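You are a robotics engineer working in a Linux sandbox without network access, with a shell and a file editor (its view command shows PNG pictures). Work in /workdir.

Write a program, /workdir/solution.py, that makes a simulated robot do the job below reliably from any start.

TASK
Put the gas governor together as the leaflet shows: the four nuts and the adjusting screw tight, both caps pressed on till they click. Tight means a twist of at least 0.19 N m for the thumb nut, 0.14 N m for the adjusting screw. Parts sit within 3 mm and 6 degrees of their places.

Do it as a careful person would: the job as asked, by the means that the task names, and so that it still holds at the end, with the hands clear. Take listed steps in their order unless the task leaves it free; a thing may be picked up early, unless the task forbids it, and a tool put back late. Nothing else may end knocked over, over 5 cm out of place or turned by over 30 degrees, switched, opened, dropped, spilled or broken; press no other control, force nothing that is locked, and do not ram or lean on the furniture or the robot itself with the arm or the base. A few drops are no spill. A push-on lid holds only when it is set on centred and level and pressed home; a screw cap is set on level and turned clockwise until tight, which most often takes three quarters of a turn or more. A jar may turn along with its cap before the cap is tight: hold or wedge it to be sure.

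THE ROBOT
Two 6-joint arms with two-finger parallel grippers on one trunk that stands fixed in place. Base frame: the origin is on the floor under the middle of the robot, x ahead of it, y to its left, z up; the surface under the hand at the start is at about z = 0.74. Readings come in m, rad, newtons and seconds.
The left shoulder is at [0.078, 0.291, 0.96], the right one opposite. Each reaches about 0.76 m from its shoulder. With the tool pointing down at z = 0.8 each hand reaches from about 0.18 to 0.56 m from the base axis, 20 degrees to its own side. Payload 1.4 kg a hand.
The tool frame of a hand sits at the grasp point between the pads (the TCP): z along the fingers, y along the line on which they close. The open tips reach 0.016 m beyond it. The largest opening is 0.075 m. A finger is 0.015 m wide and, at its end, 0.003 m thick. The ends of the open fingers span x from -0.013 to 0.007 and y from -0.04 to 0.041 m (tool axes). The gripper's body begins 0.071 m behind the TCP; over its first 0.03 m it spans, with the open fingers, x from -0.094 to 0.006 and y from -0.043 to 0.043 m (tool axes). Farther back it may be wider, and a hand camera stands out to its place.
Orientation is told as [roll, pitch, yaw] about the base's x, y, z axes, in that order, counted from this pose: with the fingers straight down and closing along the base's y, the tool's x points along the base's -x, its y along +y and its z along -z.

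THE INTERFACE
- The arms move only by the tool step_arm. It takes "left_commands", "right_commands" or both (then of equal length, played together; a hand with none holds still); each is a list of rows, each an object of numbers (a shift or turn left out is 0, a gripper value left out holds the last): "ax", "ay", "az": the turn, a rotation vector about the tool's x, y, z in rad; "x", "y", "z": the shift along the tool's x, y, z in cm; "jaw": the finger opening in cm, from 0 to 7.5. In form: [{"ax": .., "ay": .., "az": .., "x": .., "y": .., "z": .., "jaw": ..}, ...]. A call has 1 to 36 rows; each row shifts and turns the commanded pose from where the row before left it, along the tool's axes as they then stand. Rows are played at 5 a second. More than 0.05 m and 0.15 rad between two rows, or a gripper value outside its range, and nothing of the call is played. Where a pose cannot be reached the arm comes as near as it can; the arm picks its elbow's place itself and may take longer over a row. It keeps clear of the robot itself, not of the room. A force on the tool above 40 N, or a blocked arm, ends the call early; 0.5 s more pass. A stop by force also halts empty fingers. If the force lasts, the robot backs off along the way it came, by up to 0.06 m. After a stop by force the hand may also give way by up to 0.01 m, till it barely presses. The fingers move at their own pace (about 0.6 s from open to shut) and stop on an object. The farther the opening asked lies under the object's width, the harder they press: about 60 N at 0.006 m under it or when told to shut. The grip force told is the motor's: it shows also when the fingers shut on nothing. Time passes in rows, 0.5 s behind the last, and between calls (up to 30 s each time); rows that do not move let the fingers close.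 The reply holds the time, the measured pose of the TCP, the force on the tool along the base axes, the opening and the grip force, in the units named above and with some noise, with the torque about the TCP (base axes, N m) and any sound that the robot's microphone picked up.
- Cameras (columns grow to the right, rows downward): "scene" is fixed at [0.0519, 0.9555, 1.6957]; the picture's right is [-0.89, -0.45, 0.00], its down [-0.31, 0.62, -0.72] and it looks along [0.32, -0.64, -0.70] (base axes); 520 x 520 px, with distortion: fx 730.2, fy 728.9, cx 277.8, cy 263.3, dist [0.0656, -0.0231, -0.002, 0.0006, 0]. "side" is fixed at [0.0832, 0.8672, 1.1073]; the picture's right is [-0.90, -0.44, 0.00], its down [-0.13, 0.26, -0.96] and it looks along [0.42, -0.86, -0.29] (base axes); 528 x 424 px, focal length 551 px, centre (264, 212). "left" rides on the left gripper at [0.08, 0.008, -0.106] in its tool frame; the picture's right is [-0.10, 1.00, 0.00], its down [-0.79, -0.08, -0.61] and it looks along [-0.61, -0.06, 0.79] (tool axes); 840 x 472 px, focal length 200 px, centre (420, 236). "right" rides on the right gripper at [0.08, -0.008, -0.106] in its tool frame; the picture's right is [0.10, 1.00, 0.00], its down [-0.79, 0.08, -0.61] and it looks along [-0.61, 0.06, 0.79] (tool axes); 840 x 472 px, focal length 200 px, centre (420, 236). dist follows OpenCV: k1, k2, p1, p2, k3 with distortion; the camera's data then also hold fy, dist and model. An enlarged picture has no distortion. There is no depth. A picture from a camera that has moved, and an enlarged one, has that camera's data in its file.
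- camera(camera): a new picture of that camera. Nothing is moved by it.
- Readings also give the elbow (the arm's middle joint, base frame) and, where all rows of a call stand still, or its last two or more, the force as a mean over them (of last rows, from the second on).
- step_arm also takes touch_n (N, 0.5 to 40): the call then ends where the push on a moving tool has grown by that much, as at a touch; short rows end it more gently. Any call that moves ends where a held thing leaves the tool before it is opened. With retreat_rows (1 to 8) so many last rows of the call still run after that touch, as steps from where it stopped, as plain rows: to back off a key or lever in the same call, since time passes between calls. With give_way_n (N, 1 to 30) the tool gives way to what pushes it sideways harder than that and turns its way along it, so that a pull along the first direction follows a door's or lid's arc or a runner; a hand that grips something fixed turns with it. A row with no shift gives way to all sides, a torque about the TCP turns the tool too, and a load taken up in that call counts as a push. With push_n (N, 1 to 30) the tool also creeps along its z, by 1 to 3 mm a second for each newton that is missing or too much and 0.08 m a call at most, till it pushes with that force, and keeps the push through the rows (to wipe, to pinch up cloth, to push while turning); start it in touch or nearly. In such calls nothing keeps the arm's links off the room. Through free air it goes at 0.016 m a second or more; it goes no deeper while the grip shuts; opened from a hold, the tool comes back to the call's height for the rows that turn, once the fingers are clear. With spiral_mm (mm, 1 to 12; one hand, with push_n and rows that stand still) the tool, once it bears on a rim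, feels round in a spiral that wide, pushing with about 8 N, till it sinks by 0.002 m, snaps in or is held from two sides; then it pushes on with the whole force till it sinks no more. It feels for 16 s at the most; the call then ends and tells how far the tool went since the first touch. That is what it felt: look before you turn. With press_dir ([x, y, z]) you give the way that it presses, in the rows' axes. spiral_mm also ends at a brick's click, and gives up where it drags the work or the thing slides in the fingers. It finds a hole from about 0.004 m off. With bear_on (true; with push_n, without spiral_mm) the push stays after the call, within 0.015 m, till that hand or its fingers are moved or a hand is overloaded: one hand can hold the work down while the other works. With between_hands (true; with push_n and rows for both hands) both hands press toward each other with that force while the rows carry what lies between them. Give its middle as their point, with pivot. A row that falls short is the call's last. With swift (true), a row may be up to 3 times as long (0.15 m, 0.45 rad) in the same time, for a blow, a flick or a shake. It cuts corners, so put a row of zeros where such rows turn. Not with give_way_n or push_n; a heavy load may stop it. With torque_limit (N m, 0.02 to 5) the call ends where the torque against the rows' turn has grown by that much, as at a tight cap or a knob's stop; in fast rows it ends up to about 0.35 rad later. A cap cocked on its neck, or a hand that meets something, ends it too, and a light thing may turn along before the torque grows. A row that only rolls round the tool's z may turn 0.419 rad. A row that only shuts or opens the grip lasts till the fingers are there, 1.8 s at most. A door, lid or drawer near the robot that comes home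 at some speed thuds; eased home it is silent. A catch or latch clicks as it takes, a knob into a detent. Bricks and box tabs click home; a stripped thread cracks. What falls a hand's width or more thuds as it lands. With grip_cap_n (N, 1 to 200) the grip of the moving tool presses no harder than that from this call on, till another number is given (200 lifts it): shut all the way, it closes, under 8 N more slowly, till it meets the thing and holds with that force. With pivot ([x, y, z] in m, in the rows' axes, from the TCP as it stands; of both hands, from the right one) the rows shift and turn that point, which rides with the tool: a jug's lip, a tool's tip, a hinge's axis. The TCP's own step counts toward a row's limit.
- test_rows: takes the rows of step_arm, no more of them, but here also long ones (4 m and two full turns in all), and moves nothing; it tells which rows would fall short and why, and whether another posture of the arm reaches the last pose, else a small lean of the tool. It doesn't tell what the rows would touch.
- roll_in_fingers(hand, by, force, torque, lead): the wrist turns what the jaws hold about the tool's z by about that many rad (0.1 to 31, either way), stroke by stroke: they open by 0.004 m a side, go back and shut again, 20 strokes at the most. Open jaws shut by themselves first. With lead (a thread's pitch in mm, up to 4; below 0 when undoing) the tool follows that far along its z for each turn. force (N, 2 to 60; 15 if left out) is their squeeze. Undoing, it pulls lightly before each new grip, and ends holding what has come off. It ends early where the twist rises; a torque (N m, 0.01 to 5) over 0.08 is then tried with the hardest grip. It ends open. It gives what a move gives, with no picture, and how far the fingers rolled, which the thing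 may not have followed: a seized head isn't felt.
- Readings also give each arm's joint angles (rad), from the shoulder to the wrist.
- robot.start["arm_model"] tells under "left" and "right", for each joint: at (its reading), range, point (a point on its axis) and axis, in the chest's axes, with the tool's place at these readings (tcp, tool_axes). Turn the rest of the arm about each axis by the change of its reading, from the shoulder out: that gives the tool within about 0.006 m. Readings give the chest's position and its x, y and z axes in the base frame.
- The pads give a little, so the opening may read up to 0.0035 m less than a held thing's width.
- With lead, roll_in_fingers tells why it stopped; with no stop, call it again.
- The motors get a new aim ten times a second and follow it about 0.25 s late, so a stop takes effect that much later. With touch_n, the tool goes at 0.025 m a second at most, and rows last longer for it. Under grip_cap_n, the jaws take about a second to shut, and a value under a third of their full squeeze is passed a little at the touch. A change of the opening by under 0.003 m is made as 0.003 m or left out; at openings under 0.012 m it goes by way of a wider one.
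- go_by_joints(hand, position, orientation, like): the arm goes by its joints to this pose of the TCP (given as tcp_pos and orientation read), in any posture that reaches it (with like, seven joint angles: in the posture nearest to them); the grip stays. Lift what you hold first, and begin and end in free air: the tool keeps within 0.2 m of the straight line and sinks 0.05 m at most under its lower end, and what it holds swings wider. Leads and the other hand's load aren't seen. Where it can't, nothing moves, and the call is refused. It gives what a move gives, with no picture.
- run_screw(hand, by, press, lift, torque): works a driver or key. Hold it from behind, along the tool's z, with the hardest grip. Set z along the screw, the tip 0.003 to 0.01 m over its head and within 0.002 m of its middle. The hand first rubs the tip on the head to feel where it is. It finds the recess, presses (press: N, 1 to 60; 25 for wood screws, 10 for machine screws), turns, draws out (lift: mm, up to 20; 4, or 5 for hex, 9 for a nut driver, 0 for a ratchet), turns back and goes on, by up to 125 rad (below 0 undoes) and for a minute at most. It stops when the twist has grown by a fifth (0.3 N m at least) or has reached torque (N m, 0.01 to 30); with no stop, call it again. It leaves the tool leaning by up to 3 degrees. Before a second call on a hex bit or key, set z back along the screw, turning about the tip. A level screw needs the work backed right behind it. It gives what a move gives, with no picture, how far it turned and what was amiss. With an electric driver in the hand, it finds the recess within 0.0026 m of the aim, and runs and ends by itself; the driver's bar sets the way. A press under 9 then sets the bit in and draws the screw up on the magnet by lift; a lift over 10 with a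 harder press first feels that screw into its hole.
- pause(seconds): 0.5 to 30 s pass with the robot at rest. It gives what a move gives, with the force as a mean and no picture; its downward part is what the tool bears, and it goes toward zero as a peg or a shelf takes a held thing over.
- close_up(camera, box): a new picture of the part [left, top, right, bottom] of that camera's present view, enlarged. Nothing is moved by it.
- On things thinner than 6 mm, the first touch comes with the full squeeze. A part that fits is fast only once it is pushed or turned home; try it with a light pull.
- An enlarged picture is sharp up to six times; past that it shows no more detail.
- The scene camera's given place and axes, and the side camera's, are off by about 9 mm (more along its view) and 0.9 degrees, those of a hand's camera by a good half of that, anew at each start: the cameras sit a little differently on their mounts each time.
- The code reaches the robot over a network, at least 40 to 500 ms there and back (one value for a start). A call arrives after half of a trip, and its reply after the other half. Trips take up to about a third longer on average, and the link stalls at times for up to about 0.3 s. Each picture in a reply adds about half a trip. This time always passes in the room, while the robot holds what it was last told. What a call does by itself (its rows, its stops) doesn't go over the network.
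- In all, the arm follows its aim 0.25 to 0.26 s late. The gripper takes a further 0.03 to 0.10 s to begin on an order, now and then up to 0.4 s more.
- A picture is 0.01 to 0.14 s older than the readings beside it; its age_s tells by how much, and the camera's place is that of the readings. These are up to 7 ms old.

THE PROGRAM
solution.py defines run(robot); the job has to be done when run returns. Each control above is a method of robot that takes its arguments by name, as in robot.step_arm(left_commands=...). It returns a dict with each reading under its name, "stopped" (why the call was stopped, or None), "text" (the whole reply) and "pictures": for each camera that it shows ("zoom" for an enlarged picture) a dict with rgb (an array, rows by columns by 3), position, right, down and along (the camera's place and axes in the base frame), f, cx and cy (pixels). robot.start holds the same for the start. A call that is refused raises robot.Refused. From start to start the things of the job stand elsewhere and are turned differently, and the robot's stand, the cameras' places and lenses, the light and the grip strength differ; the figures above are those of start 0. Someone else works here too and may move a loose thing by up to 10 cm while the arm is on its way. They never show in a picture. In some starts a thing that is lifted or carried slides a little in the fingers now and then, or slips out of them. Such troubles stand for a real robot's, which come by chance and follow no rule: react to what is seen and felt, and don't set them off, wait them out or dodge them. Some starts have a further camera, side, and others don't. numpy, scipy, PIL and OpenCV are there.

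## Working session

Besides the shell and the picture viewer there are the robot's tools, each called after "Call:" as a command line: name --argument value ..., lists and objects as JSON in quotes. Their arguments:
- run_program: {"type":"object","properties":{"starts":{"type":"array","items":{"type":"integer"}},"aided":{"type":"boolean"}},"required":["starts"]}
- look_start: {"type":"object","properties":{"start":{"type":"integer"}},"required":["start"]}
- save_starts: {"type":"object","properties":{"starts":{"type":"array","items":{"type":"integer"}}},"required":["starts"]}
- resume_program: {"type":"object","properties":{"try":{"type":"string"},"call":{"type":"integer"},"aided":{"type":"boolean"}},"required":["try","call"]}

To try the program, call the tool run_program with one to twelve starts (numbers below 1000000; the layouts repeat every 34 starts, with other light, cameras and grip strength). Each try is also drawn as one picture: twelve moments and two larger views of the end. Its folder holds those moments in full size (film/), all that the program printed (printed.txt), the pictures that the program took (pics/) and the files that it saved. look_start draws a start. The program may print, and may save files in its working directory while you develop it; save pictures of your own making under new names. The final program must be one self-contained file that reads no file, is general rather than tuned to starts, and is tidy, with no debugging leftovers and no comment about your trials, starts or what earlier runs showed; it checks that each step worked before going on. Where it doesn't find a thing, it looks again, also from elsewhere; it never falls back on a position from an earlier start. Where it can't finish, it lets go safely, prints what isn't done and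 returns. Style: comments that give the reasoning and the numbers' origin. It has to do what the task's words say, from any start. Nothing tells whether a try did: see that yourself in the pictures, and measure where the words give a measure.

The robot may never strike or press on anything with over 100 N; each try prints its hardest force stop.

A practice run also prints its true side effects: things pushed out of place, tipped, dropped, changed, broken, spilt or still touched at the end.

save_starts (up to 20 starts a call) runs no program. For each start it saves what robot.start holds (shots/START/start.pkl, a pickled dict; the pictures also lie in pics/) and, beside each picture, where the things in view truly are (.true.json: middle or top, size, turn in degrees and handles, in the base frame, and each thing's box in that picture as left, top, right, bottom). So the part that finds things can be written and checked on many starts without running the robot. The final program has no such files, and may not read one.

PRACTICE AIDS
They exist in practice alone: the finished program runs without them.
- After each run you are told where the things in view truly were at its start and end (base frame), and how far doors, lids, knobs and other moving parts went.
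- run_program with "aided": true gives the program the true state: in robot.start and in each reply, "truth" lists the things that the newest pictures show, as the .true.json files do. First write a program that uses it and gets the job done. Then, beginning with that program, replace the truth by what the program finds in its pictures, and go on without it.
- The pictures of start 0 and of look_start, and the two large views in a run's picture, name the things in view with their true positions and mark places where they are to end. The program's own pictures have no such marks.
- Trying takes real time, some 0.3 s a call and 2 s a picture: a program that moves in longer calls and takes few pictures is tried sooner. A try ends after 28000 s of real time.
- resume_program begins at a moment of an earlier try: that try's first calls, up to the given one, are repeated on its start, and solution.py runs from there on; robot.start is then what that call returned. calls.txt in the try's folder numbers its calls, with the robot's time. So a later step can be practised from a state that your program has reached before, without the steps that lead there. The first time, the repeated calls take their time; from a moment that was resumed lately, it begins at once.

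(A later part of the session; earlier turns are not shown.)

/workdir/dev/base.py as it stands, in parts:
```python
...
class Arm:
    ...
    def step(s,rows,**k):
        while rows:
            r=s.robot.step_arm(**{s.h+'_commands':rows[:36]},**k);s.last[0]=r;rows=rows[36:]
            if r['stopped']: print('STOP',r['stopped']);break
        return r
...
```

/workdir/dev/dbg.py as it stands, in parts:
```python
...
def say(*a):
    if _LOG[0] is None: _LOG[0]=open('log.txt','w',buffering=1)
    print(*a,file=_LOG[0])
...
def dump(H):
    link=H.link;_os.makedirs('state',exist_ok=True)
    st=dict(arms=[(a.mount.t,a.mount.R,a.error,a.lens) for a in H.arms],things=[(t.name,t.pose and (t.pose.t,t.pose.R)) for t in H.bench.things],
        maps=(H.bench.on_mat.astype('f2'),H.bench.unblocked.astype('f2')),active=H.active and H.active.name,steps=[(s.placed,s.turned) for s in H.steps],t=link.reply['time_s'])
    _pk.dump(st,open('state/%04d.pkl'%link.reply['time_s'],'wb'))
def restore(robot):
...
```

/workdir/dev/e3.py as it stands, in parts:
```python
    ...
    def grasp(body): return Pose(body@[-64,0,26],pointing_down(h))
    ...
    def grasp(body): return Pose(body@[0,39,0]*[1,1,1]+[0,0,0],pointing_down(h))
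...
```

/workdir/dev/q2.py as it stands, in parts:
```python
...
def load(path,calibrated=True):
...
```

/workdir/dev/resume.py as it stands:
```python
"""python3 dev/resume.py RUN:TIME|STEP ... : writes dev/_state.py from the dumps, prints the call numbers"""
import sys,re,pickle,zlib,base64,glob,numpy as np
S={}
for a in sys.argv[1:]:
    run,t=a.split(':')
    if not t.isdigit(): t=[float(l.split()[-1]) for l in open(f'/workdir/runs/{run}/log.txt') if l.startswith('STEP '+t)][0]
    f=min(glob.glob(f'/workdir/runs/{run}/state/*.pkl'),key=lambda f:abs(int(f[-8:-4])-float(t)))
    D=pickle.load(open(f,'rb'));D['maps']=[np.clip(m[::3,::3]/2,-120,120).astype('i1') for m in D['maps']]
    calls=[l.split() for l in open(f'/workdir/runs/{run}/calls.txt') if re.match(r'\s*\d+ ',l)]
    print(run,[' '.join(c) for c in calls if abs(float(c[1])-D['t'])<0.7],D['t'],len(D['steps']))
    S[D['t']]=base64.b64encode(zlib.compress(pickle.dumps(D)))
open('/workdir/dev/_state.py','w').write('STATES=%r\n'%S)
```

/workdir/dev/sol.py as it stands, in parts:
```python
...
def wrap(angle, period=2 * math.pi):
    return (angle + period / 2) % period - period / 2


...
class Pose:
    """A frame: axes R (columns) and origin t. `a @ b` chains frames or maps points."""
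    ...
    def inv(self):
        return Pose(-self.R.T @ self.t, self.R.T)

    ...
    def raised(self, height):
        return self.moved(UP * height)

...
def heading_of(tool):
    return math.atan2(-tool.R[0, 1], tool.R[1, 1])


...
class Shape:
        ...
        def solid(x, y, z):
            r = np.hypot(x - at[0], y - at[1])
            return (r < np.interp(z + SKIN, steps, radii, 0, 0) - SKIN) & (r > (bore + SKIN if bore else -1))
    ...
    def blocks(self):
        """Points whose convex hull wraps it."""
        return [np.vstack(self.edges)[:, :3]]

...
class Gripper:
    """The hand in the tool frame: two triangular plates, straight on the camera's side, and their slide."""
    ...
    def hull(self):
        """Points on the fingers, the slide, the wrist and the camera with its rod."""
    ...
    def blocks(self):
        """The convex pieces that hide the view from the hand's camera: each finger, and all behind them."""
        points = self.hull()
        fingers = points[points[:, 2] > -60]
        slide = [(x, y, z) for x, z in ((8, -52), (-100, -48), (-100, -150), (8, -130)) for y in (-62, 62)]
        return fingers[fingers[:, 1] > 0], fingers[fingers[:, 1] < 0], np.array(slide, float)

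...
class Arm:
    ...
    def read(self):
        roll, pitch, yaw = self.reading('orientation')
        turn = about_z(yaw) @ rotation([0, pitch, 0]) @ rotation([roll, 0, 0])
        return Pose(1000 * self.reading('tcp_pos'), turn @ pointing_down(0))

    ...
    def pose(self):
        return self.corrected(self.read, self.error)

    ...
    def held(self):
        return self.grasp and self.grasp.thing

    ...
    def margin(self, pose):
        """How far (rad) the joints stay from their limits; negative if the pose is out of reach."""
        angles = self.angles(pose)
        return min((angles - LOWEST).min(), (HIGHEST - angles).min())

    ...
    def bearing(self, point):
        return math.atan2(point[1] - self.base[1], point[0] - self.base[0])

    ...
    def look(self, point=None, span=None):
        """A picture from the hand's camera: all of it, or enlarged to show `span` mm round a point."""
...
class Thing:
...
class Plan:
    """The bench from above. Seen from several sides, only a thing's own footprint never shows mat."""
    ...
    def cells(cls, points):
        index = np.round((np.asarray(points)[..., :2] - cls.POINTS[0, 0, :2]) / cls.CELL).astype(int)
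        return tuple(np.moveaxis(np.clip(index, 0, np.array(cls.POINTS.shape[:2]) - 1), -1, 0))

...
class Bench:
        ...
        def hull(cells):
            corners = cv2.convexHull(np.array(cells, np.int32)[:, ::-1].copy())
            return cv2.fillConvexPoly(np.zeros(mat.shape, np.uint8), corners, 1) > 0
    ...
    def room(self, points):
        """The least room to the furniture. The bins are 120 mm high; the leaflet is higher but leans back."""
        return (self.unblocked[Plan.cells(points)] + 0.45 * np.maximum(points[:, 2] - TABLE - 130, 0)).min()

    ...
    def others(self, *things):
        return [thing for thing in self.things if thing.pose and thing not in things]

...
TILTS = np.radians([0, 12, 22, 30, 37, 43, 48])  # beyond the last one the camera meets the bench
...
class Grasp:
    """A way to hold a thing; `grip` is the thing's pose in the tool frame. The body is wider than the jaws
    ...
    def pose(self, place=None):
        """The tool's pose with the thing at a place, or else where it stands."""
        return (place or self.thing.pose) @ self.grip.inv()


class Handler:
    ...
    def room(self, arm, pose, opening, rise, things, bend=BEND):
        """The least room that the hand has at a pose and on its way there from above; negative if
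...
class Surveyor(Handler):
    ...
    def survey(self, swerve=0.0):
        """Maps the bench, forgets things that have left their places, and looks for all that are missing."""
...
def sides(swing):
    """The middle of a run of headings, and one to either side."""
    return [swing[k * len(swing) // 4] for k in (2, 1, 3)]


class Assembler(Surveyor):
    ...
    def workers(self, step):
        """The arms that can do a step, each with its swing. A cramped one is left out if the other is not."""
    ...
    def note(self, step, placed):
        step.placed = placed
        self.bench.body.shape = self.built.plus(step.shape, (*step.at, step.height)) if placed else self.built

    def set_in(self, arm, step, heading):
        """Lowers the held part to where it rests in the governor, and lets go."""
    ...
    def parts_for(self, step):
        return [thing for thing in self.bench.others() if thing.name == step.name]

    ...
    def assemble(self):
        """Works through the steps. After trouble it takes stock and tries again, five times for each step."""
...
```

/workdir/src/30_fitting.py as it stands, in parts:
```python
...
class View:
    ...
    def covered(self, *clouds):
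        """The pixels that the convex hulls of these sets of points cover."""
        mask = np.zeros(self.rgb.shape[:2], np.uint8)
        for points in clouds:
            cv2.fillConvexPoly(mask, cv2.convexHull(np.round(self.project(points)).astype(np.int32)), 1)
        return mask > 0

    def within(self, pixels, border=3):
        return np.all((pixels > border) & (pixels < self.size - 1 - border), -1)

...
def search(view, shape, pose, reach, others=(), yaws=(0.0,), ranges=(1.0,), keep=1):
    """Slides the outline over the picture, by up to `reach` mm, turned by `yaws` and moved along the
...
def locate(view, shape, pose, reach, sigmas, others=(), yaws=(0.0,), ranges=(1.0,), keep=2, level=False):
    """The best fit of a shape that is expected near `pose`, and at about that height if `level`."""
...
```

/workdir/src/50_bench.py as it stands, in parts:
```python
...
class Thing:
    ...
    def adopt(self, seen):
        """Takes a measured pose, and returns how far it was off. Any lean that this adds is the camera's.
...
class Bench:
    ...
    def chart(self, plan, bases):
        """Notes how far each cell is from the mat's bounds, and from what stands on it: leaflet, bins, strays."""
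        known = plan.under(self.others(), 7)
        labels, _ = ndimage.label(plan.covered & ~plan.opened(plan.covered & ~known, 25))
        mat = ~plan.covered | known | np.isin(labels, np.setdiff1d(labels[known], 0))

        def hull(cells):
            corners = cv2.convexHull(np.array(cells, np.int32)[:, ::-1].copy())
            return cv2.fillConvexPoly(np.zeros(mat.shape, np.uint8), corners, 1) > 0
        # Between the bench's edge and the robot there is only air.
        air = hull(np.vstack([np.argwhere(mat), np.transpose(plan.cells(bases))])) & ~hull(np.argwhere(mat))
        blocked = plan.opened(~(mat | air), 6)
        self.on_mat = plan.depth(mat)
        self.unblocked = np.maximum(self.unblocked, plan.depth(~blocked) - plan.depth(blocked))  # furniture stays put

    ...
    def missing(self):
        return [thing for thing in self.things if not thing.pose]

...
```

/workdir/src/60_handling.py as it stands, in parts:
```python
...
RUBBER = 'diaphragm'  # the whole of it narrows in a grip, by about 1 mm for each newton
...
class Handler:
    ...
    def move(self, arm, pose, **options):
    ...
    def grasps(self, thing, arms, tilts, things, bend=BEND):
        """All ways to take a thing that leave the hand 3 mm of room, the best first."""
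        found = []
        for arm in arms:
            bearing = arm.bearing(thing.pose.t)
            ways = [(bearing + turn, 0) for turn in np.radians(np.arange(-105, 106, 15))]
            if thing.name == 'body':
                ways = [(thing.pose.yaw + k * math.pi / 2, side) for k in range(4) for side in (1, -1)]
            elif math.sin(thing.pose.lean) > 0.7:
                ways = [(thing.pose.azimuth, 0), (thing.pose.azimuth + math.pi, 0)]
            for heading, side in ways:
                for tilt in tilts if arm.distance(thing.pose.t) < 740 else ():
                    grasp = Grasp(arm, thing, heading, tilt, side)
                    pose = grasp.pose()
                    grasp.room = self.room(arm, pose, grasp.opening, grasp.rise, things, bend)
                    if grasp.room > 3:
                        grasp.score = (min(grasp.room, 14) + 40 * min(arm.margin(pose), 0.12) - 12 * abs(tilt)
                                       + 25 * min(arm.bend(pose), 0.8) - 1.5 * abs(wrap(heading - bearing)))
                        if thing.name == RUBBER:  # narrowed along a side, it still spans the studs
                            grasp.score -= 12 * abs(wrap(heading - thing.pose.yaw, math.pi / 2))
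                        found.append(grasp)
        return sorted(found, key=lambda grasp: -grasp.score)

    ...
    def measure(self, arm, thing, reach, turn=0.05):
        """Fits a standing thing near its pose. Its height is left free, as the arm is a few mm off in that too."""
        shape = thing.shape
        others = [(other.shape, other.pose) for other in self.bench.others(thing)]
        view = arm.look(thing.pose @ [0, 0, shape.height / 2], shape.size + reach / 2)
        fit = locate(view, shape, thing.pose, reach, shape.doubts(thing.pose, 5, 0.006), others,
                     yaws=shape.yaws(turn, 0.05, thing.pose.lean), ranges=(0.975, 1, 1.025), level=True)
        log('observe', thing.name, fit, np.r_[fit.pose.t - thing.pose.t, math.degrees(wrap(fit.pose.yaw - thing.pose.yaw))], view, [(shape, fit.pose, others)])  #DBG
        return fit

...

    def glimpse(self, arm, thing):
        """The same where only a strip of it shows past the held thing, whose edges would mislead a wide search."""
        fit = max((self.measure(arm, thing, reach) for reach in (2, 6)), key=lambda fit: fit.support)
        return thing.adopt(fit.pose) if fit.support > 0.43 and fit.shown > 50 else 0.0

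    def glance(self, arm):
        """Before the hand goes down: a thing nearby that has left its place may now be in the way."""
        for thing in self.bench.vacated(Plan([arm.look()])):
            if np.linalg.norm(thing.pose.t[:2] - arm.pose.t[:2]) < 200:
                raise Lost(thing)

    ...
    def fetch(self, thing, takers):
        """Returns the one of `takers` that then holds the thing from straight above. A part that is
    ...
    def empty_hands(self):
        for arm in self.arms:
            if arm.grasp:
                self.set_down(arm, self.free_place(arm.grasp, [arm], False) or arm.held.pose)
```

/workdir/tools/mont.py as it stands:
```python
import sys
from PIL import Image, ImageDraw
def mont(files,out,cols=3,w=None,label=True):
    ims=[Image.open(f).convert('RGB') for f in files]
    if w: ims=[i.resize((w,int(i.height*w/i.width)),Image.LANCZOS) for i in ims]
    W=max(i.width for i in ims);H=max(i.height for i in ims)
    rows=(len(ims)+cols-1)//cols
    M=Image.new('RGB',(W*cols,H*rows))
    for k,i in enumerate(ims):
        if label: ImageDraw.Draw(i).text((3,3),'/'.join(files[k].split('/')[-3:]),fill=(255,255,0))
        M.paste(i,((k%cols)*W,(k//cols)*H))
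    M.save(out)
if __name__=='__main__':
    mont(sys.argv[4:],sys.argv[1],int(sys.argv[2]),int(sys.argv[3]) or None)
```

```bash
cd /workdir; ls runs/055_start113/film | tail -4; ls runs/055_start113/pics | tail -12; cat dev/q9.py | head -40; for k in 109 112; do awk '/STEP cover/{f=1} /STEP thumb/{f=0} f' runs/055_start$k/log.txt | grep -E "observe body|inspect|^ends|TRUE" | sed -E 's/ observe body/O/; s/ inspect cover/I/; s/ends cover/E/; s/  */ /g' | tr '\n' ' '; echo; echo; done
```

```text
08_834s.png
09_1030s.png
10_1203s.png
11_1417s.png
963_zoom.json
963_zoom.png
964_zoom.json
964_zoom.png
968_zoom.json
968_zoom.png
974_zoom.json
974_zoom.png
979_zoom.json
979_zoom.png
999_left.json
999_left.png
"""offline planner: toppled parts"""
from sol import *
import sol,pickle,glob,sys,json,time
np.set_printoptions(precision=0,suppress=True,linewidth=170)
class R: pass
class Fake(Assembler):
    def pick(self,g): g.arm.grasp=g;self.bench.things.remove(g.thing);self.n.append(g.thing.name[:3]+g.arm.name[0].upper()+('%d'%round(math.degrees(g.tilt)) if g.tilt else ''))
    def set_down(self,arm,place): arm.held.pose=arm.held.settled(place);self.bench.things.append(arm.held);arm.grasp=None;self.n[-1]+='*%d'%math.degrees(place.lean)
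rng=np.random.default_rng(int(sys.argv[1]))
ok=bad=0
for s in range(int(sys.argv[1]),20,2):
    r=R();r.start=pickle.load(open(f'/workdir/shots/{s}/start.pkl','rb'))
    T=json.load(open(glob.glob(f'/workdir/shots/{s}/pics/*scene*.true.json')[0]));T=T if isinstance(T,list) else T.get('things',T)
    H=Fake(r);H.n=[];t0=time.time();H.bench.on_mat=H.bench.unblocked=np.full(Plan.POINTS.shape[:2],300.)
    for t in T:
        c=[x for x in H.bench.missing() if x.name==t['name'].replace('governor ','')]
        if c: c[0].pose=standing(np.array(t['centre'][:2])*1000,math.radians(t['yaw']))
    b=H.bench.body
    for i in range(8):
        if H.suits(b.pose,2): break
        H.arrange()
    out=[]
    for st in H.steps:
        arms=list(H.workers(st))
        part=min((t for t in H.bench.others() if t.name==st.name),key=lambda t:min(a.distance(t.pose.t) for a in arms))
        H.n=[]
        if st.name in TOPPLED and rng.random()<0.4:
            p=part.pose.t;lean=rng.choice(part.leans[1:]);part.pose=standing(p,rng.uniform(0,6.28))@part.shape.leaning(lean)
            t0=time.time()
            try: a=H.fetch(part,arms);a.grasp=None;ok+=1;res='ok'
            except Trouble: bad+=1;res='BAD d%.0f'%min(a.distance(p) for a in H.arms);H.bench.things.remove(part)
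            out.append('%s%d:%s %s %.0fs'%(st.name[:8],math.degrees(lean),' '.join(H.n),res,time.time()-t0))
        else:
            a=H.fetch(part,arms);a.grasp=None
        b.shape=b.shape.plus(part.shape,(*st.at,st.seat))
    print(s,' | '.join(out),flush=True)
print(ok,bad)
#100I 0.74/326 [ 0.41 -0.65 0.57 0.95 0.39 -0.07] #101I 0.73/325 [-0.00 -0.00 0.11 0.00 0.02 0.02] #108I 0.76/337 [-1.63 -0.27 -0.21 0.32 -0.78 -0.08] #109I 0.76/337 [ 0.02 -0.05 0.06 0.02 0.11 0.00] #110O 0.54/595 [-1.97 -0.40 -1.24 -0.05] #111O 0.52/595 [-0.60 0.36 0.38 0.29] #112I 0.78/337 [ 0.00 0.02 -0.01 -0.00 -0.00 0.03] #113O 0.56/164 [ 0.84 1.24 1.08 -0.22] #114O 0.57/164 [ 0.79 1.17 1.24 -0.17] #115O 0.61/149 [ 0.37 0.64 -0.25 0.05] #116O 0.62/149 [0.28 0.44 0.45 0.13] E [ 0.64 -0.17 25.72] [0 0] E [ 1.07 0.15 25.85] [0.80 0.00] E [ 0.27 0.88 25.08] [0.25 0.76] E [-0.27 -0.29 25.67] [-0.65 0.47] E [-0.01 -0.39 24.99] [-0.65 -0.47] E [ 0.54 -0.58 24.99] [ 0.25 -0.76] #117I 0.76/339 [ 0.50 0.04 2.98 -0.00 0.42 1.55] #118O 0.55/596 [-1.55 0.08 -2.09 0.33] #119O 0.54/595 [-0.91 -0.32 -0.33 -0.27] #120I 0.78/339 [ 0.01 0.01 0.05 -0.01 0.07 0.02] #121O 0.63/158 [ 0.73 0.24 1.55 -0.02] #122O 0.62/157 [ 0.80 0.17 1.63 -0.07] #123O 0.61/154 [-0.50 -1.10 0.24 -0.38] #124O 0.60/154 [-0.47 -1.01 0.24 -0.35] #125O 0.59/153 [ 0.06 -0.53 0.20 0.02] #126O 0.64/153 [ 0.09 -0.40 0.06 0.04] E [-0.05 -0.74 0.51] [0 0] TRUE cover [ 0.00 0.00 48.00] seat 48 tilt 0 rel 179 body [400.00 222.00] 82.0 #127O 0.67/704 [-0.19 -0.23 1.02 0.22] 

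#103I 0.79/348 [-0.87 -0.57 0.86 0.49 -0.13 -0.16] #104I 0.78/348 [ 0.04 0.00 -0.00 -0.00 0.10 -0.00] #105O 0.64/590 [4.05 2.28 1.39 0.07] #106O 0.63/590 [ 0.53 0.28 0.27 -0.15] #107I 0.78/348 [ 0.02 -0.00 0.01 0.02 0.00 0.04] #108O 0.40/158 [-0.37 0.80 2.19 -1.68] #109O 0.43/158 [-0.41 0.74 2.56 -1.62] E [ 0.29 0.37 23.18] [0 0] E [ 0.94 0.10 23.05] [0.80 0.00] E [ 0.14 0.95 23.33] [0.25 0.76] E [-1.21 0.77 22.69] [-0.65 0.47] E [-0.77 -0.52 22.77] [-0.65 -0.47] E [ 0.74 -0.41 22.78] [ 0.25 -0.76] #110I 0.77/350 [-0.27 0.36 -0.11 -0.45 -0.27 0.62] #111O 0.61/601 [-1.33 1.93 -0.46 0.37] #112O 0.62/601 [-0.38 0.87 0.24 -0.13] #113I 0.78/350 [ 0.01 -0.01 0.01 0.01 -0.01 0.04] #114O 0.35/141 [-0.43 0.88 2.31 -2.03] #115O 0.34/141 [-0.44 1.00 1.92 -1.97] E [ 0.14 0.27 23.45] [0 0] E [ 0.47 0.11 23.03] [1.50 0.00] E [ 1.72 1.26 23.39] [1.06 1.06] E [-0.48 1.98 1.21] [0.00 1.50] TRUE cover [ 0.00 0.00 48.00] seat 48 tilt 0 rel -91 body [346.00 18.00] 0.0 #116O 0.64/712 [-0.09 3.92 1.91 0.10] 
```

View /workdir/runs/055_start113/film.png

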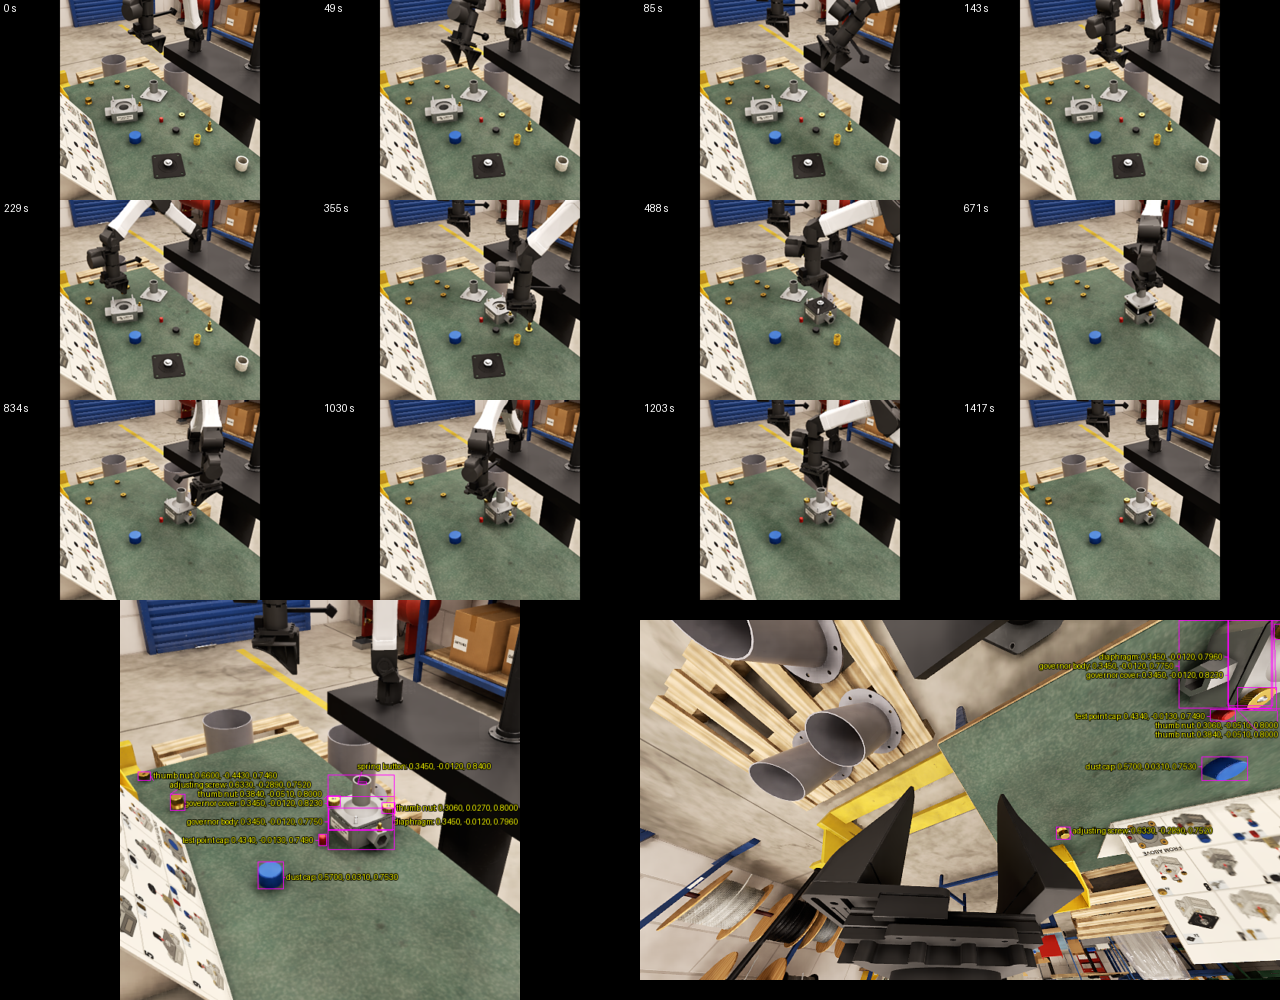

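```bash
cd /workdir; ls runs/055_start113/state | tail -3; cat > dev/q10.py <<'EOF'
from sol import *
import pickle,sys,glob
from PIL import Image
np.set_printoptions(precision=1,suppress=True,linewidth=170)
class R: pass
D=pickle.load(open(sorted(glob.glob('/workdir/runs/055_start113/state/*.pkl'))[-1],'rb'))
r=R();r.start=pickle.load(open('/workdir/shots/11/start.pkl','rb'))
H=Assembler(r)
for a,(t,Rm,e,l) in zip(H.arms,D['arms']): a.error=e
H.bench.things=[Thing(n,p and Pose(*p)) for n,p in D['things']];H.bench.body=H.bench.things[-1]
H.bench.on_mat,H.bench.unblocked=[m.astype(float) for m in D['maps']]
nut=H.bench.things[0];arm=H.arms[1]
print(nut.pose.t,H.bench.unblocked[Plan.cells(nut.pose.t)],H.bench.on_mat[Plan.cells(nut.pose.t)])
for tilt in TILTS[3:]:
  for turn in (-.5,-.26,0,.26,.5):
    g=Grasp(arm,nut,arm.bearing(nut.pose.t)+turn,tilt);p=g.pose();pts=p@Gripper(g.opening).hull()
    print(round(math.degrees(tilt)),turn,'%.2f %.2f'%(arm.margin(p),arm.margin(p.raised(g.rise))),round(H.bench.room(pts)),round(H.room(arm,p,g.opening,g.rise,H.bench.others(nut),0)))
im=np.dstack([np.clip(H.bench.unblocked*3+100,0,255),np.clip(H.bench.on_mat*3,0,255),255*(H.bench.unblocked<0)]).astype('u1')
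for t in H.bench.others(): cv2.circle(im,tuple(int(i) for i in Plan.cells(t.pose.t))[::-1],5,(0,0,0),-1)
Image.fromarray(im[::-1,::-1]).save('/workdir/view/map.png')
EOF
cd dev; python3 q10.py; cd ..; python3 tools/mont.py view/m.jpg 2 840 runs/055_start112/dbg/108.jpg runs/055_start112/dbg/114.jpg runs/055_start109/dbg/116.jpg runs/055_start109/dbg/126.jpg view/map.png $(ls runs/055_start113/dbg/*.jpg | tail -1)
```

```text
1088.pkl
1335.pkl
1411.pkl
[ 660.7 -450.5  740. ] 36.0 36.0
30 -0.5 0.00 -0.05 -29 -100
30 -0.26 0.15 0.12 -26 -26
30 0 0.19 0.16 -20 -20
30 0.26 0.13 0.10 -14 -14
30 0.5 -0.06 -0.14 -32 -100
37 -0.5 0.40 0.38 -19 -19
37 -0.26 0.50 0.49 -18 -18
37 0 0.54 0.52 -15 -15
37 0.26 0.49 0.47 -14 -14
37 0.5 0.37 0.35 -34 -34
43 -0.5 0.61 0.60 -14 -14
43 -0.26 0.70 0.70 -12 -12
43 0 0.73 0.73 -14 -14
43 0.26 0.69 0.68 -16 -16
43 0.5 0.57 0.56 -34 -34
48 -0.5 0.74 0.73 -6 -6
48 -0.26 0.84 0.84 -8 -8
48 0 0.87 0.87 -12 -12
48 0.26 0.82 0.82 -16 -16
48 0.5 0.71 0.70 -34 -34
```

View /workdir/view/m.jpg

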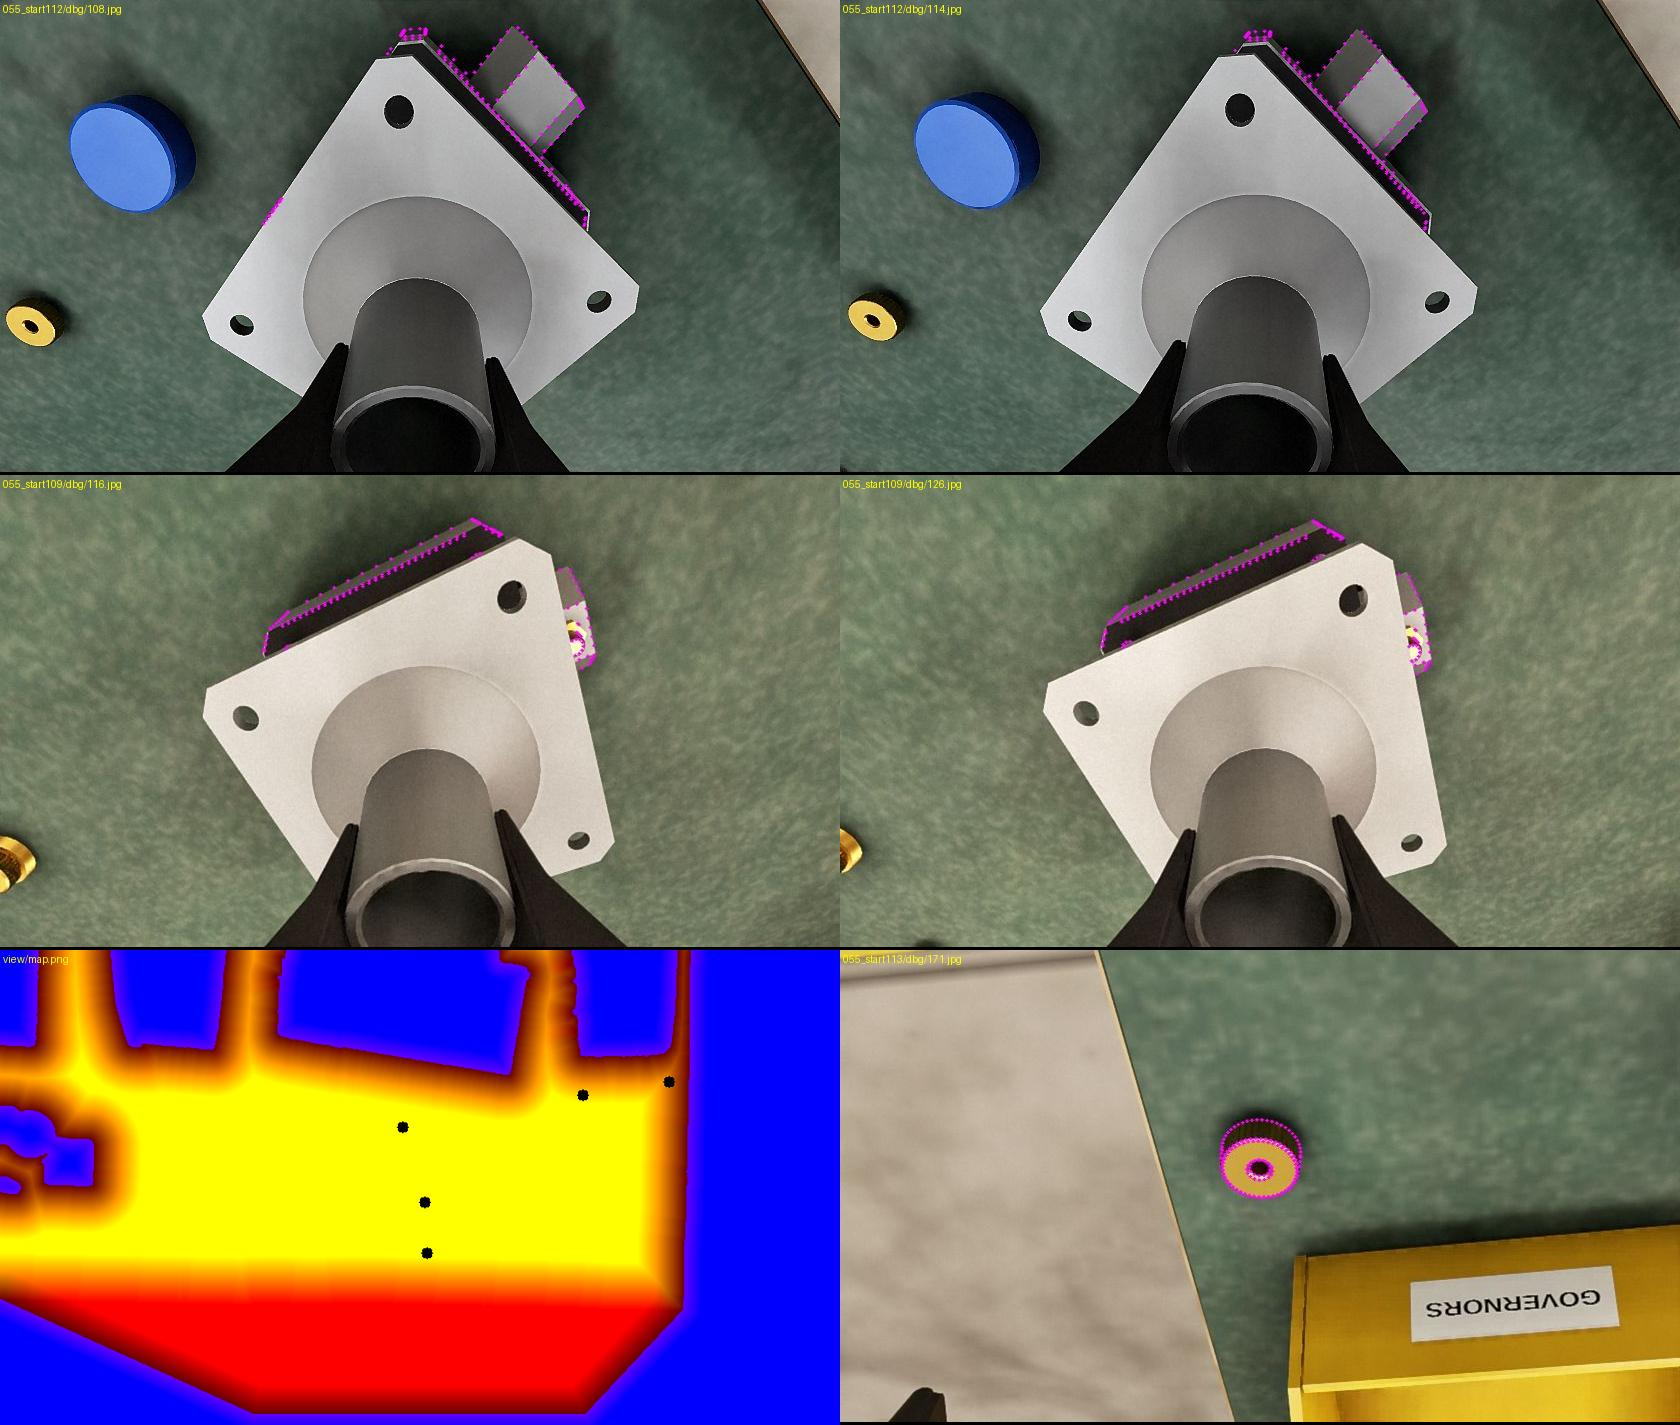

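```bash
cd /workdir; python3 - <<'EOF'
p='src/30_fitting.py';s=open(p).read()
old='''    def within(self, pixels, border=3):'''
new='''    def blot(self, solid, pose):
        """Paints over a solid with the colours round it, so that its edges cannot pass for another's."""
        mask = ndimage.binary_dilation(self.covered(pose @ solid.blocks()[0]), iterations=4)
        self.rgb = self.rgb[tuple(ndimage.distance_transform_edt(mask, return_distances=False, return_indices=True))]

'''+old
s=s.replace(old,new);open(p,'w').write(s)

p='src/60_handling.py';s=open(p).read()
old='''        view = arm.look(thing.pose @ [0, 0, shape.height / 2], shape.size + reach / 2)
        fit = locate('''
new='''        view = arm.look(thing.pose @ [0, 0, shape.height / 2], shape.size + reach / 2)
        if arm.grasp and arm.held.shape.symmetry:
            view.blot(*view.blockers[-1])
        fit = locate('''
assert old in s
s=s.replace(old,new)
old=s[s.index("    def glimpse(self, arm, thing):"):s.index("    def glance(self, arm):")]
new='''    def glimpse(self, arm, thing):
        """The same where only a strip of it shows past the held thing, which is too little for a wide search."""
        fit = self.measure(arm, thing, 6)
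        return thing.adopt(fit.pose) if fit.support > 0.43 and fit.shown > 50 else 0.0

'''
s=s.replace(old,new)
old='''                        if thing.name == RUBBER:  # narrowed along a side, it still spans the studs
'''
new='''                        # Held square on, the narrowed diaphragm still spans the studs, and the cover hides less.
                        if thing.name in (RUBBER, 'cover'):
'''
assert old in s
s=s.replace(old,new);open(p,'w').write(s)

p='src/50_bench.py';s=open(p).read()
old='''        # Between the bench's edge and the robot there is only air.
        air = hull(np.vstack([np.argwhere(mat), np.transpose(plan.cells(bases))])) & ~hull(np.argwhere(mat))
'''
new='''        # Between the bench's edge and the robot there is only air, and so there is for 80 mm past its ends.
        cells, aside = np.argwhere(mat), np.array([0, 80 / plan.CELL])
        air = hull(np.vstack([cells + aside, cells - aside, np.transpose(plan.cells(bases))])) & ~hull(cells)
'''
assert old in s
s=s.replace(old,new);open(p,'w').write(s)
EOF
cat > dev/e17.py <<'EOF'
def run(robot):
    H=restore(robot);step=H.steps[0]
    if step.name!='cover':
        H.survey();dump(H);H.steps=H.steps[:1]
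        try: H.assemble()
        except Trouble as t: say('FAILED',t)
        return
    grasps=H.grasps;want=[0]
    def picky(thing,*a):
        g=grasps(thing,*a)
        if thing.name=='cover': g.sort(key=lambda g:abs(wrap(heading_of(g.pose())-thing.pose.yaw-want[0],math.pi/2)))
        return g
    H.grasps=picky
    release=H.release
    for want[0] in (0.78,0.6,-0.6,0):
        say('TRIAL',want[0],H.link.reply['time_s'])
        try:
            swings=H.workers(step);arm=H.fetch(H.parts_for(step)[0],list(swings))
            say('rel',math.degrees(wrap(heading_of(arm.grasp.grip.inv()),math.pi/2)),arm.name)
            H.release=lambda *a:None
            try: H.set_in(arm,step,sides(swings[arm])[0])
            finally: H.release=release
            H.note(step,False)
            H.move(arm,arm.pose.raised(70),stride=3)
        except Trouble as t: say('TROUBLE',t)
        H.empty_hands()
        if H.bench.missing(): H.survey()
EOF
python3 dev/resume.py 055_start112:cover 055_start113:1411; python3 dev/build.py dev/_state.py dev/dbg.py dev/e17.py
```

```text
055_start112 ['556 623.8 s pause', '557 623.9 s close_up'] 623.8 8
055_start113 ['1054 1411.5 s pause', '1055 1411.6 s close_up'] 1411.5 4
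```

Call:
resume_program --try "055_start112" --call 557 --aided true

```text
start 112: the program ran to its end; ended at 1036 s after 401 calls; force stops 0; side effects: none; picture: runs/056_start112/film.png
truly, at the start (base frame, m): governor body middle [0.503, 0.026, 0.775], turned -94.0 degrees; filter ring middle [0.384, 0.135, 0.756], turned 174.0 degrees; valve spindle middle [0.533, 0.137, 0.762], turned -20.0 degrees; diaphragm middle [0.454, 0.332, 0.75], turned 36.0 degrees; spring middle [0.612, 0.24, 0.759], turned 48.0 degrees; spring button middle [0.282, 0.13, 0.747], turned 30.0 degrees; governor cover middle [0.535, -0.286, 0.775], turned -64.0 degrees; thumb nut middle [0.334, 0.031, 0.746], turned -120.0 degrees; thumb nut middle [0.563, -0.177, 0.746], turned 54.0 degrees; thumb nut middle [0.53, -0.104, 0.746], turned -147.0 degrees; thumb nut middle [0.391, -0.181, 0.746], turned 116.0 degrees; adjusting screw middle [0.309, -0.217, 0.752], turned -130.0 degrees; dust cap middle [0.41, -0.095, 0.753], turned 24.0 degrees; test point cap middle [0.56, 0.279, 0.749], turned -29.0 degrees
truly, at the end (base frame, m): governor body middle [0.346, 0.018, 0.775], turned 0.0 degrees; filter ring middle [0.346, 0.018, 0.768], turned 154.0 degrees; valve spindle middle [0.346, 0.018, 0.774], turned 56.0 degrees; diaphragm middle [0.346, 0.018, 0.796], turned 0.0 degrees; spring middle [0.346, 0.017, 0.819], turned 6.0 degrees; spring button middle [0.347, 0.018, 0.84], turned 114.0 degrees; governor cover middle [0.482, -0.288, 0.775], turned -2.0 degrees; thumb nut middle [0.261, -0.064, 0.746], turned -73.0 degrees; thumb nut middle [0.563, -0.177, 0.746], turned 54.0 degrees; thumb nut middle [0.53, -0.104, 0.746], turned -147.0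 degrees; thumb nut middle [0.391, -0.181, 0.746], turned 116.0 degrees; adjusting screw middle [0.309, -0.217, 0.752], turned -130.0 degrees; dust cap middle [0.41, -0.095, 0.753], turned 24.0 degrees; test point cap middle [0.56, 0.279, 0.749], turned -29.0 degrees; parts bin middle [0.77, -0.31, 0.8], turned -88.0 degrees; swirl disc middle [0.445, 0.67, 0.791], turned -90.0 degrees
```

Call:
resume_program --try "055_start113" --call 1055 --aided true

```text
start 113: the program ran to its end; ended at 1678 s after 180 calls; force stops 0; side effects: none; picture: runs/057_start113/film.png
truly, at the start (base frame, m): governor body middle [0.538, -0.13, 0.775], turned 159.0 degrees; filter ring middle [0.341, 0.322, 0.756], turned -119.0 degrees; valve spindle middle [0.309, 0.128, 0.762], turned 11.0 degrees; diaphragm middle [0.534, 0.193, 0.75], turned 155.0 degrees; spring middle [0.393, 0.161, 0.759], turned -136.0 degrees; spring button middle [0.42, 0.069, 0.747], turned 36.0 degrees; governor cover middle [0.361, -0.198, 0.775], turned -144.0 degrees; thumb nut middle [0.347, 0.004, 0.746], turned 104.0 degrees; thumb nut middle [0.571, -0.437, 0.746], turned -6.0 degrees; thumb nut middle [0.46, -0.384, 0.746], turned 62.0 degrees; thumb nut middle [0.44, -0.315, 0.746], turned -176.0 degrees; adjusting screw middle [0.633, -0.289, 0.752], turned -157.0 degrees; dust cap middle [0.57, 0.031, 0.753], turned 174.0 degrees; test point cap middle [0.434, -0.013, 0.749], turned 123.0 degrees; swirl disc middle [0.495, 0.62, 0.791], turned -90.0 degrees; swirl disc rest middle [0.495, 0.62, 0.745], turned -90.0 degrees
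truly, at the end (base frame, m): governor body middle [0.345, -0.012, 0.775], turned 90.0 degrees; filter ring middle [0.345, -0.011, 0.768], turned -170.0 degrees; valve spindle middle [0.345, -0.012, 0.774], turned -6.0 degrees; diaphragm middle [0.345, -0.012, 0.796], turned -90.0 degrees; spring middle [0.345, -0.011, 0.819], turned -165.0 degrees; spring button middle [0.345, -0.012, 0.84], turned -13.0 degrees; governor cover middle [0.345, -0.012, 0.823], turned -90.0 degrees; thumb nut middle [0.306, -0.051, 0.8], turned -113.0 degrees; thumb nut middle [0.384, 0.027, 0.8], turned -5.0 degrees; thumb nut middle [0.384, -0.051, 0.8], turned 11.0 degrees; thumb nut middle [0.306, 0.027, 0.8], turned -86.0 degrees; adjusting screw middle [0.633, -0.289, 0.752], turned -157.0 degrees; dust cap middle [0.57, 0.031, 0.753], turned 174.0 degrees; test point cap middle [0.434, -0.013, 0.749], turned 123.0 degrees; swirl disc middle [0.495, 0.62, 0.791], turned -90.0 degrees; swirl disc rest middle [0.495, 0.62, 0.745], turned -90.0 degrees
```

```bash
cd /workdir; for d in runs/056_start*; do grep -E "TRIAL|^rel|observe body|^ends|TROUBLE" $d/log.txt | sed -E 's/ observe body/O/; s/ends cover/E/; s/  */ /g' | tr '\n' ' ' | sed 's/TRIAL/\n/g' | cut -c1-520; echo; done; grep -E "shift|TROUBLE|twists" runs/057_start113/log.txt; awk '/STEP valve/{f=1} /STEP diaph/{f=0} f' runs/055_start85/log.txt | grep -v "sink\|lower" | cut -c1-150 | head -70
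```

```text
 0.78 625.1 rel -39.54686848140356 right #5O 0.66/581 [4.46 4.64 2.68 0.22] #6O 0.67/581 [ 0.74 0.77 0.04 -0.02] #8O 0.63/144 [-0.96 2.22 -0.25 0.06] #9O 0.64/142 [0.04 0.39 0.08 0.03] E [-0.51 -0.75 -0.02] [0 0] 
 0.6 732.9 rel 34.40490870361998 right #16O 0.60/594 [ 0.75 -2.92 -0.95 -0.07] #17O 0.63/596 [-0.91 0.41 0.42 0.26] #19O 0.65/142 [-1.04 4.02 0.47 -0.34] #20O 0.66/139 [-0.48 1.16 0.70 0.07] #21O 0.62/203 [ 0.37 -0.02 0.07 -0.11] E [-1.02 -0.04 -0.70] [0 0] 
 -0.6 834.8 rel -41.00414002213735 right #28O 0.62/580 [ 2.39 -0.55 -1.11 0.18] #29O 0.63/581 [ 0.22 0.73 -0.02 -0.03] #31O 0.62/207 [-1.78 1.79 0.61 -0.02] #32O 0.50/207 [-1.13 1.76 0.09 0.26] #33O 0.60/148 [ 1.72 -0.59 0.39 -0.15] E [-0.48 -0.84 -0.71] [0 0] 
 0 938.7 rel 3.1869659949381783 right #40O 0.59/611 [-1.86 0.49 0.07 0.23] #41O 0.58/610 [-1.01 1.05 0.07 0.07] #43O 0.61/144 [ 1.62 0.82 -1.80 -0.40] #44O 0.60/141 [0.31 0.53 0.14 0.01] E [-0.44 -0.39 0.92] [0 0] 

shift thumb nut [ 660.68 -450.48] [ 470.00 -410.00] 0 0 right 43
twists [0.00 0.01 0.10 0.10 0.12 0.14 0.20 0.26 0.33]
STEP valve spindle 429.8
shift valve spindle [578.33 347.82] [485.00 310.00] 0 0 left 22
#58 observe valve spindle 0.81/173 [ 0.68 -1.60 -1.07  0.00]
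#59 observe valve spindle 0.82/173 [-0.01  0.47  0.19  0.00]
t451 l shut p [575.16 345.75 792.34] F [-1.10  0.20  0.90] w6.7 g47 
#60 inspect valve spindle 0.87/149 [ 0.33 -0.19  0.05 -0.11 -0.06  0.05]
#61 inspect valve spindle 0.88/149 [-0.01 -0.01  0.03  0.01 -0.02 -0.00]
#62 observe valve spindle 0.80/173 [ 0.16 -0.13 -0.82  0.00]
#63 observe valve spindle 0.78/176 [-1.14 -0.99 -0.18  0.00]
#64 observe valve spindle 0.77/176 [-0.15  0.60  0.26 -0.00]
t484 l shut p [485.38 308.10 790.90] F [-2.30  1.20  2.00] w6.7 g44 
#65 inspect valve spindle 0.81/135 [-0.24  0.32  0.54 -0.64  0.44 -0.00]
  STOP t490 stopped in row 1 (left hand): the held thing left the tool; the commanded pose is now the measured one
TROUBLE the valve spindle is not in the fingers 490.6
#66 examine spring 0.66/137 [580.30 202.44 736.84   0.10   0.54   0.66]
#67 examine valve spindle 0.79/148 [481.13 265.23 754.82 105.20   0.10   0.79]
surveyed 540.5 [('diaphragm', [325.0, 137.0]), ('spring', [580.0, 203.0]), ('cover', [507.0, -308.0]), ('thumb nut', [448.0, -104.0]), ('thumb nut', [
STEP valve spindle 540.5
shift valve spindle [481.13 265.25] [459.71 265.88] 105 28 left -31
#68 observe valve spindle 0.63/149 [-1.27 -0.37 -0.57 -0.47]
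#69 observe valve spindle 0.64/146 [ 0.19 -1.09  0.40 -0.09]
t562 l shut p [478.27 237.89 759.17] F [-0.80  0.70  0.10] w11.6 g33 
#70 inspect valve spindle 0.67/119 [-0.10  1.46  0.30  0.07 -0.00 -0.23]
#71 inspect valve spindle 0.72/119 [-0.04 -0.04  0.13 -0.00 -0.02  0.01]
#72 observe valve spindle 0.78/184 [-6.58 -0.40 -1.46 -0.00]
#73 observe valve spindle 0.79/174 [-1.68  1.10  0.37 -0.00]
#74 observe valve spindle 0.78/174 [-0.19 -0.57 -0.05  0.00]
t598 l shut p [455.99 264.17 789.63] F [0.00 0.90 0.60] w6.7 g41 
#75 inspect valve spindle 0.81/131 [-0.89 -0.02 -0.00 -0.32  0.11  0.00]
  >> t604 heard: thud
  STOP t604 stopped in row 7 (left hand): the held thing left the tool; the commanded pose is now the measured one
TROUBLE the valve spindle is not in the fingers 605.4
#76 examine valve spindle 0.78/151 [378.24  81.57 755.91 105.12   0.14   0.78]
surveyed 658.0 [('diaphragm', [325.0, 137.0]), ('spring', [580.0, 203.0]), ('cover', [507.0, -308.0]), ('thumb nut', [448.0, -104.0]), ('thumb nut', [
STEP valve spindle 658.0
shift valve spindle [378.25  81.58] [474.78 137.24] 105 105 left 0
#77 observe valve spindle 0.60/152 [ 0.62 -0.66 -1.48 -0.30]
#78 observe valve spindle 0.62/142 [-0.17 -0.16 -0.26 -0.15]
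t681 l shut p [368.67  64.60 758.98] F [-0.10  0.00  0.80] w22.9 g35 
TROUBLE the valve spindle or something near it stopped the fingers 683.9
#79 examine valve spindle 0.77/151 [380.35  86.47 756.16 104.94   0.18   0.77]
surveyed 737.5 [('diaphragm', [325.0, 137.0]), ('spring', [580.0, 203.0]), ('cover', [507.0, -308.0]), ('thumb nut', [448.0, -104.0]), ('thumb nut', [
STEP valve spindle 737.5
shift valve spindle [380.34  86.46] [459.94 152.65] 105 105 left 0
#80 observe valve spindle 0.60/163 [-0.17 -1.79 -1.81 -0.33]
#81 observe valve spindle 0.64/152 [-0.11 -0.45 -0.68 -0.33]
t758 l shut p [370.58  66.25 758.26] F [ 0.40 -0.30  2.10] w23.5 g33 
TROUBLE the valve spindle or something near it stopped the fingers 760.6
  >> t766 heard: thud
#82 examine valve spindle 0.78/153 [378.36  88.65 755.59 105.00   0.16   0.78]
surveyed 814.6 [('diaphragm', [325.0, 137.0]), ('spring', [580.0, 203.0]), ('cover', [507.0, -308.0]), ('thumb nut', [448.0, -104.0]), ('thumb nut', [
STEP valve spindle 814.6
shift valve spindle [378.36  88.65] [459.94 152.65] 105 105 left 0
#83 observe valve spindle 0.61/176 [-0.10 -2.07 -1.44 -0.47]
#84 observe valve spindle 0.62/160 [-0.01  0.47 -0.70  0.05]
t838 l shut p [369.34  67.82 758.99] F [1.10 0.40 1.60] w11.6 g32 
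#85 inspect valve spindle 0.61/68 [-11.33   0.07   0.59   0.11   1.80  -0.40]
#86 inspect valve spindle 0.62/83 [ 0.06 -0.01 -0.12  0.00 -0.01 -0.01]
#87 observe valve spindle 0.60/164 [ 0.16 -0.60 -1.71 -0.45]
shift valve spindle [460.79 152.52] [460.93 168.46] 105 28 left 46
#88 observe valve spindle 0.78/173 [ 1.38  0.38 -1.34  0.15]
#89 observe valve spindle 0.78/173 [-0.08 -0.76 -0.43  0.02]
t874 l shut p [436.97 161.57 757.96] F [ 0.30 -0.50  1.10] w11.3 g34 
#90 inspect valve spindle 0.74/96 [1.23 0.12 0.08 0.04 0.97 0.06]
#91 inspect valve spindle 0.82/98 [ 0.35 -0.01 -0.36  0.02  0.17  0.03]
#92 observe valve spindle 0.78/174 [ 3.48  3.34 -0.58  0.00]
#93 observe valve spindle 0.80/175 [ 0.75  0.74 -0.46  0.00]
#94 observe valve spindle 0.79/175 [ 0.32  1.12 -0.02  0.00]
t911 l shut p [467.45 172.56 791.70] F [-1.60 -0.10  0.20] w6.7 g41 
#95 inspect valve spindle 0.81/133 [-1.81 -0.21 -1.32  0.52 -0.04 -0.00]
```

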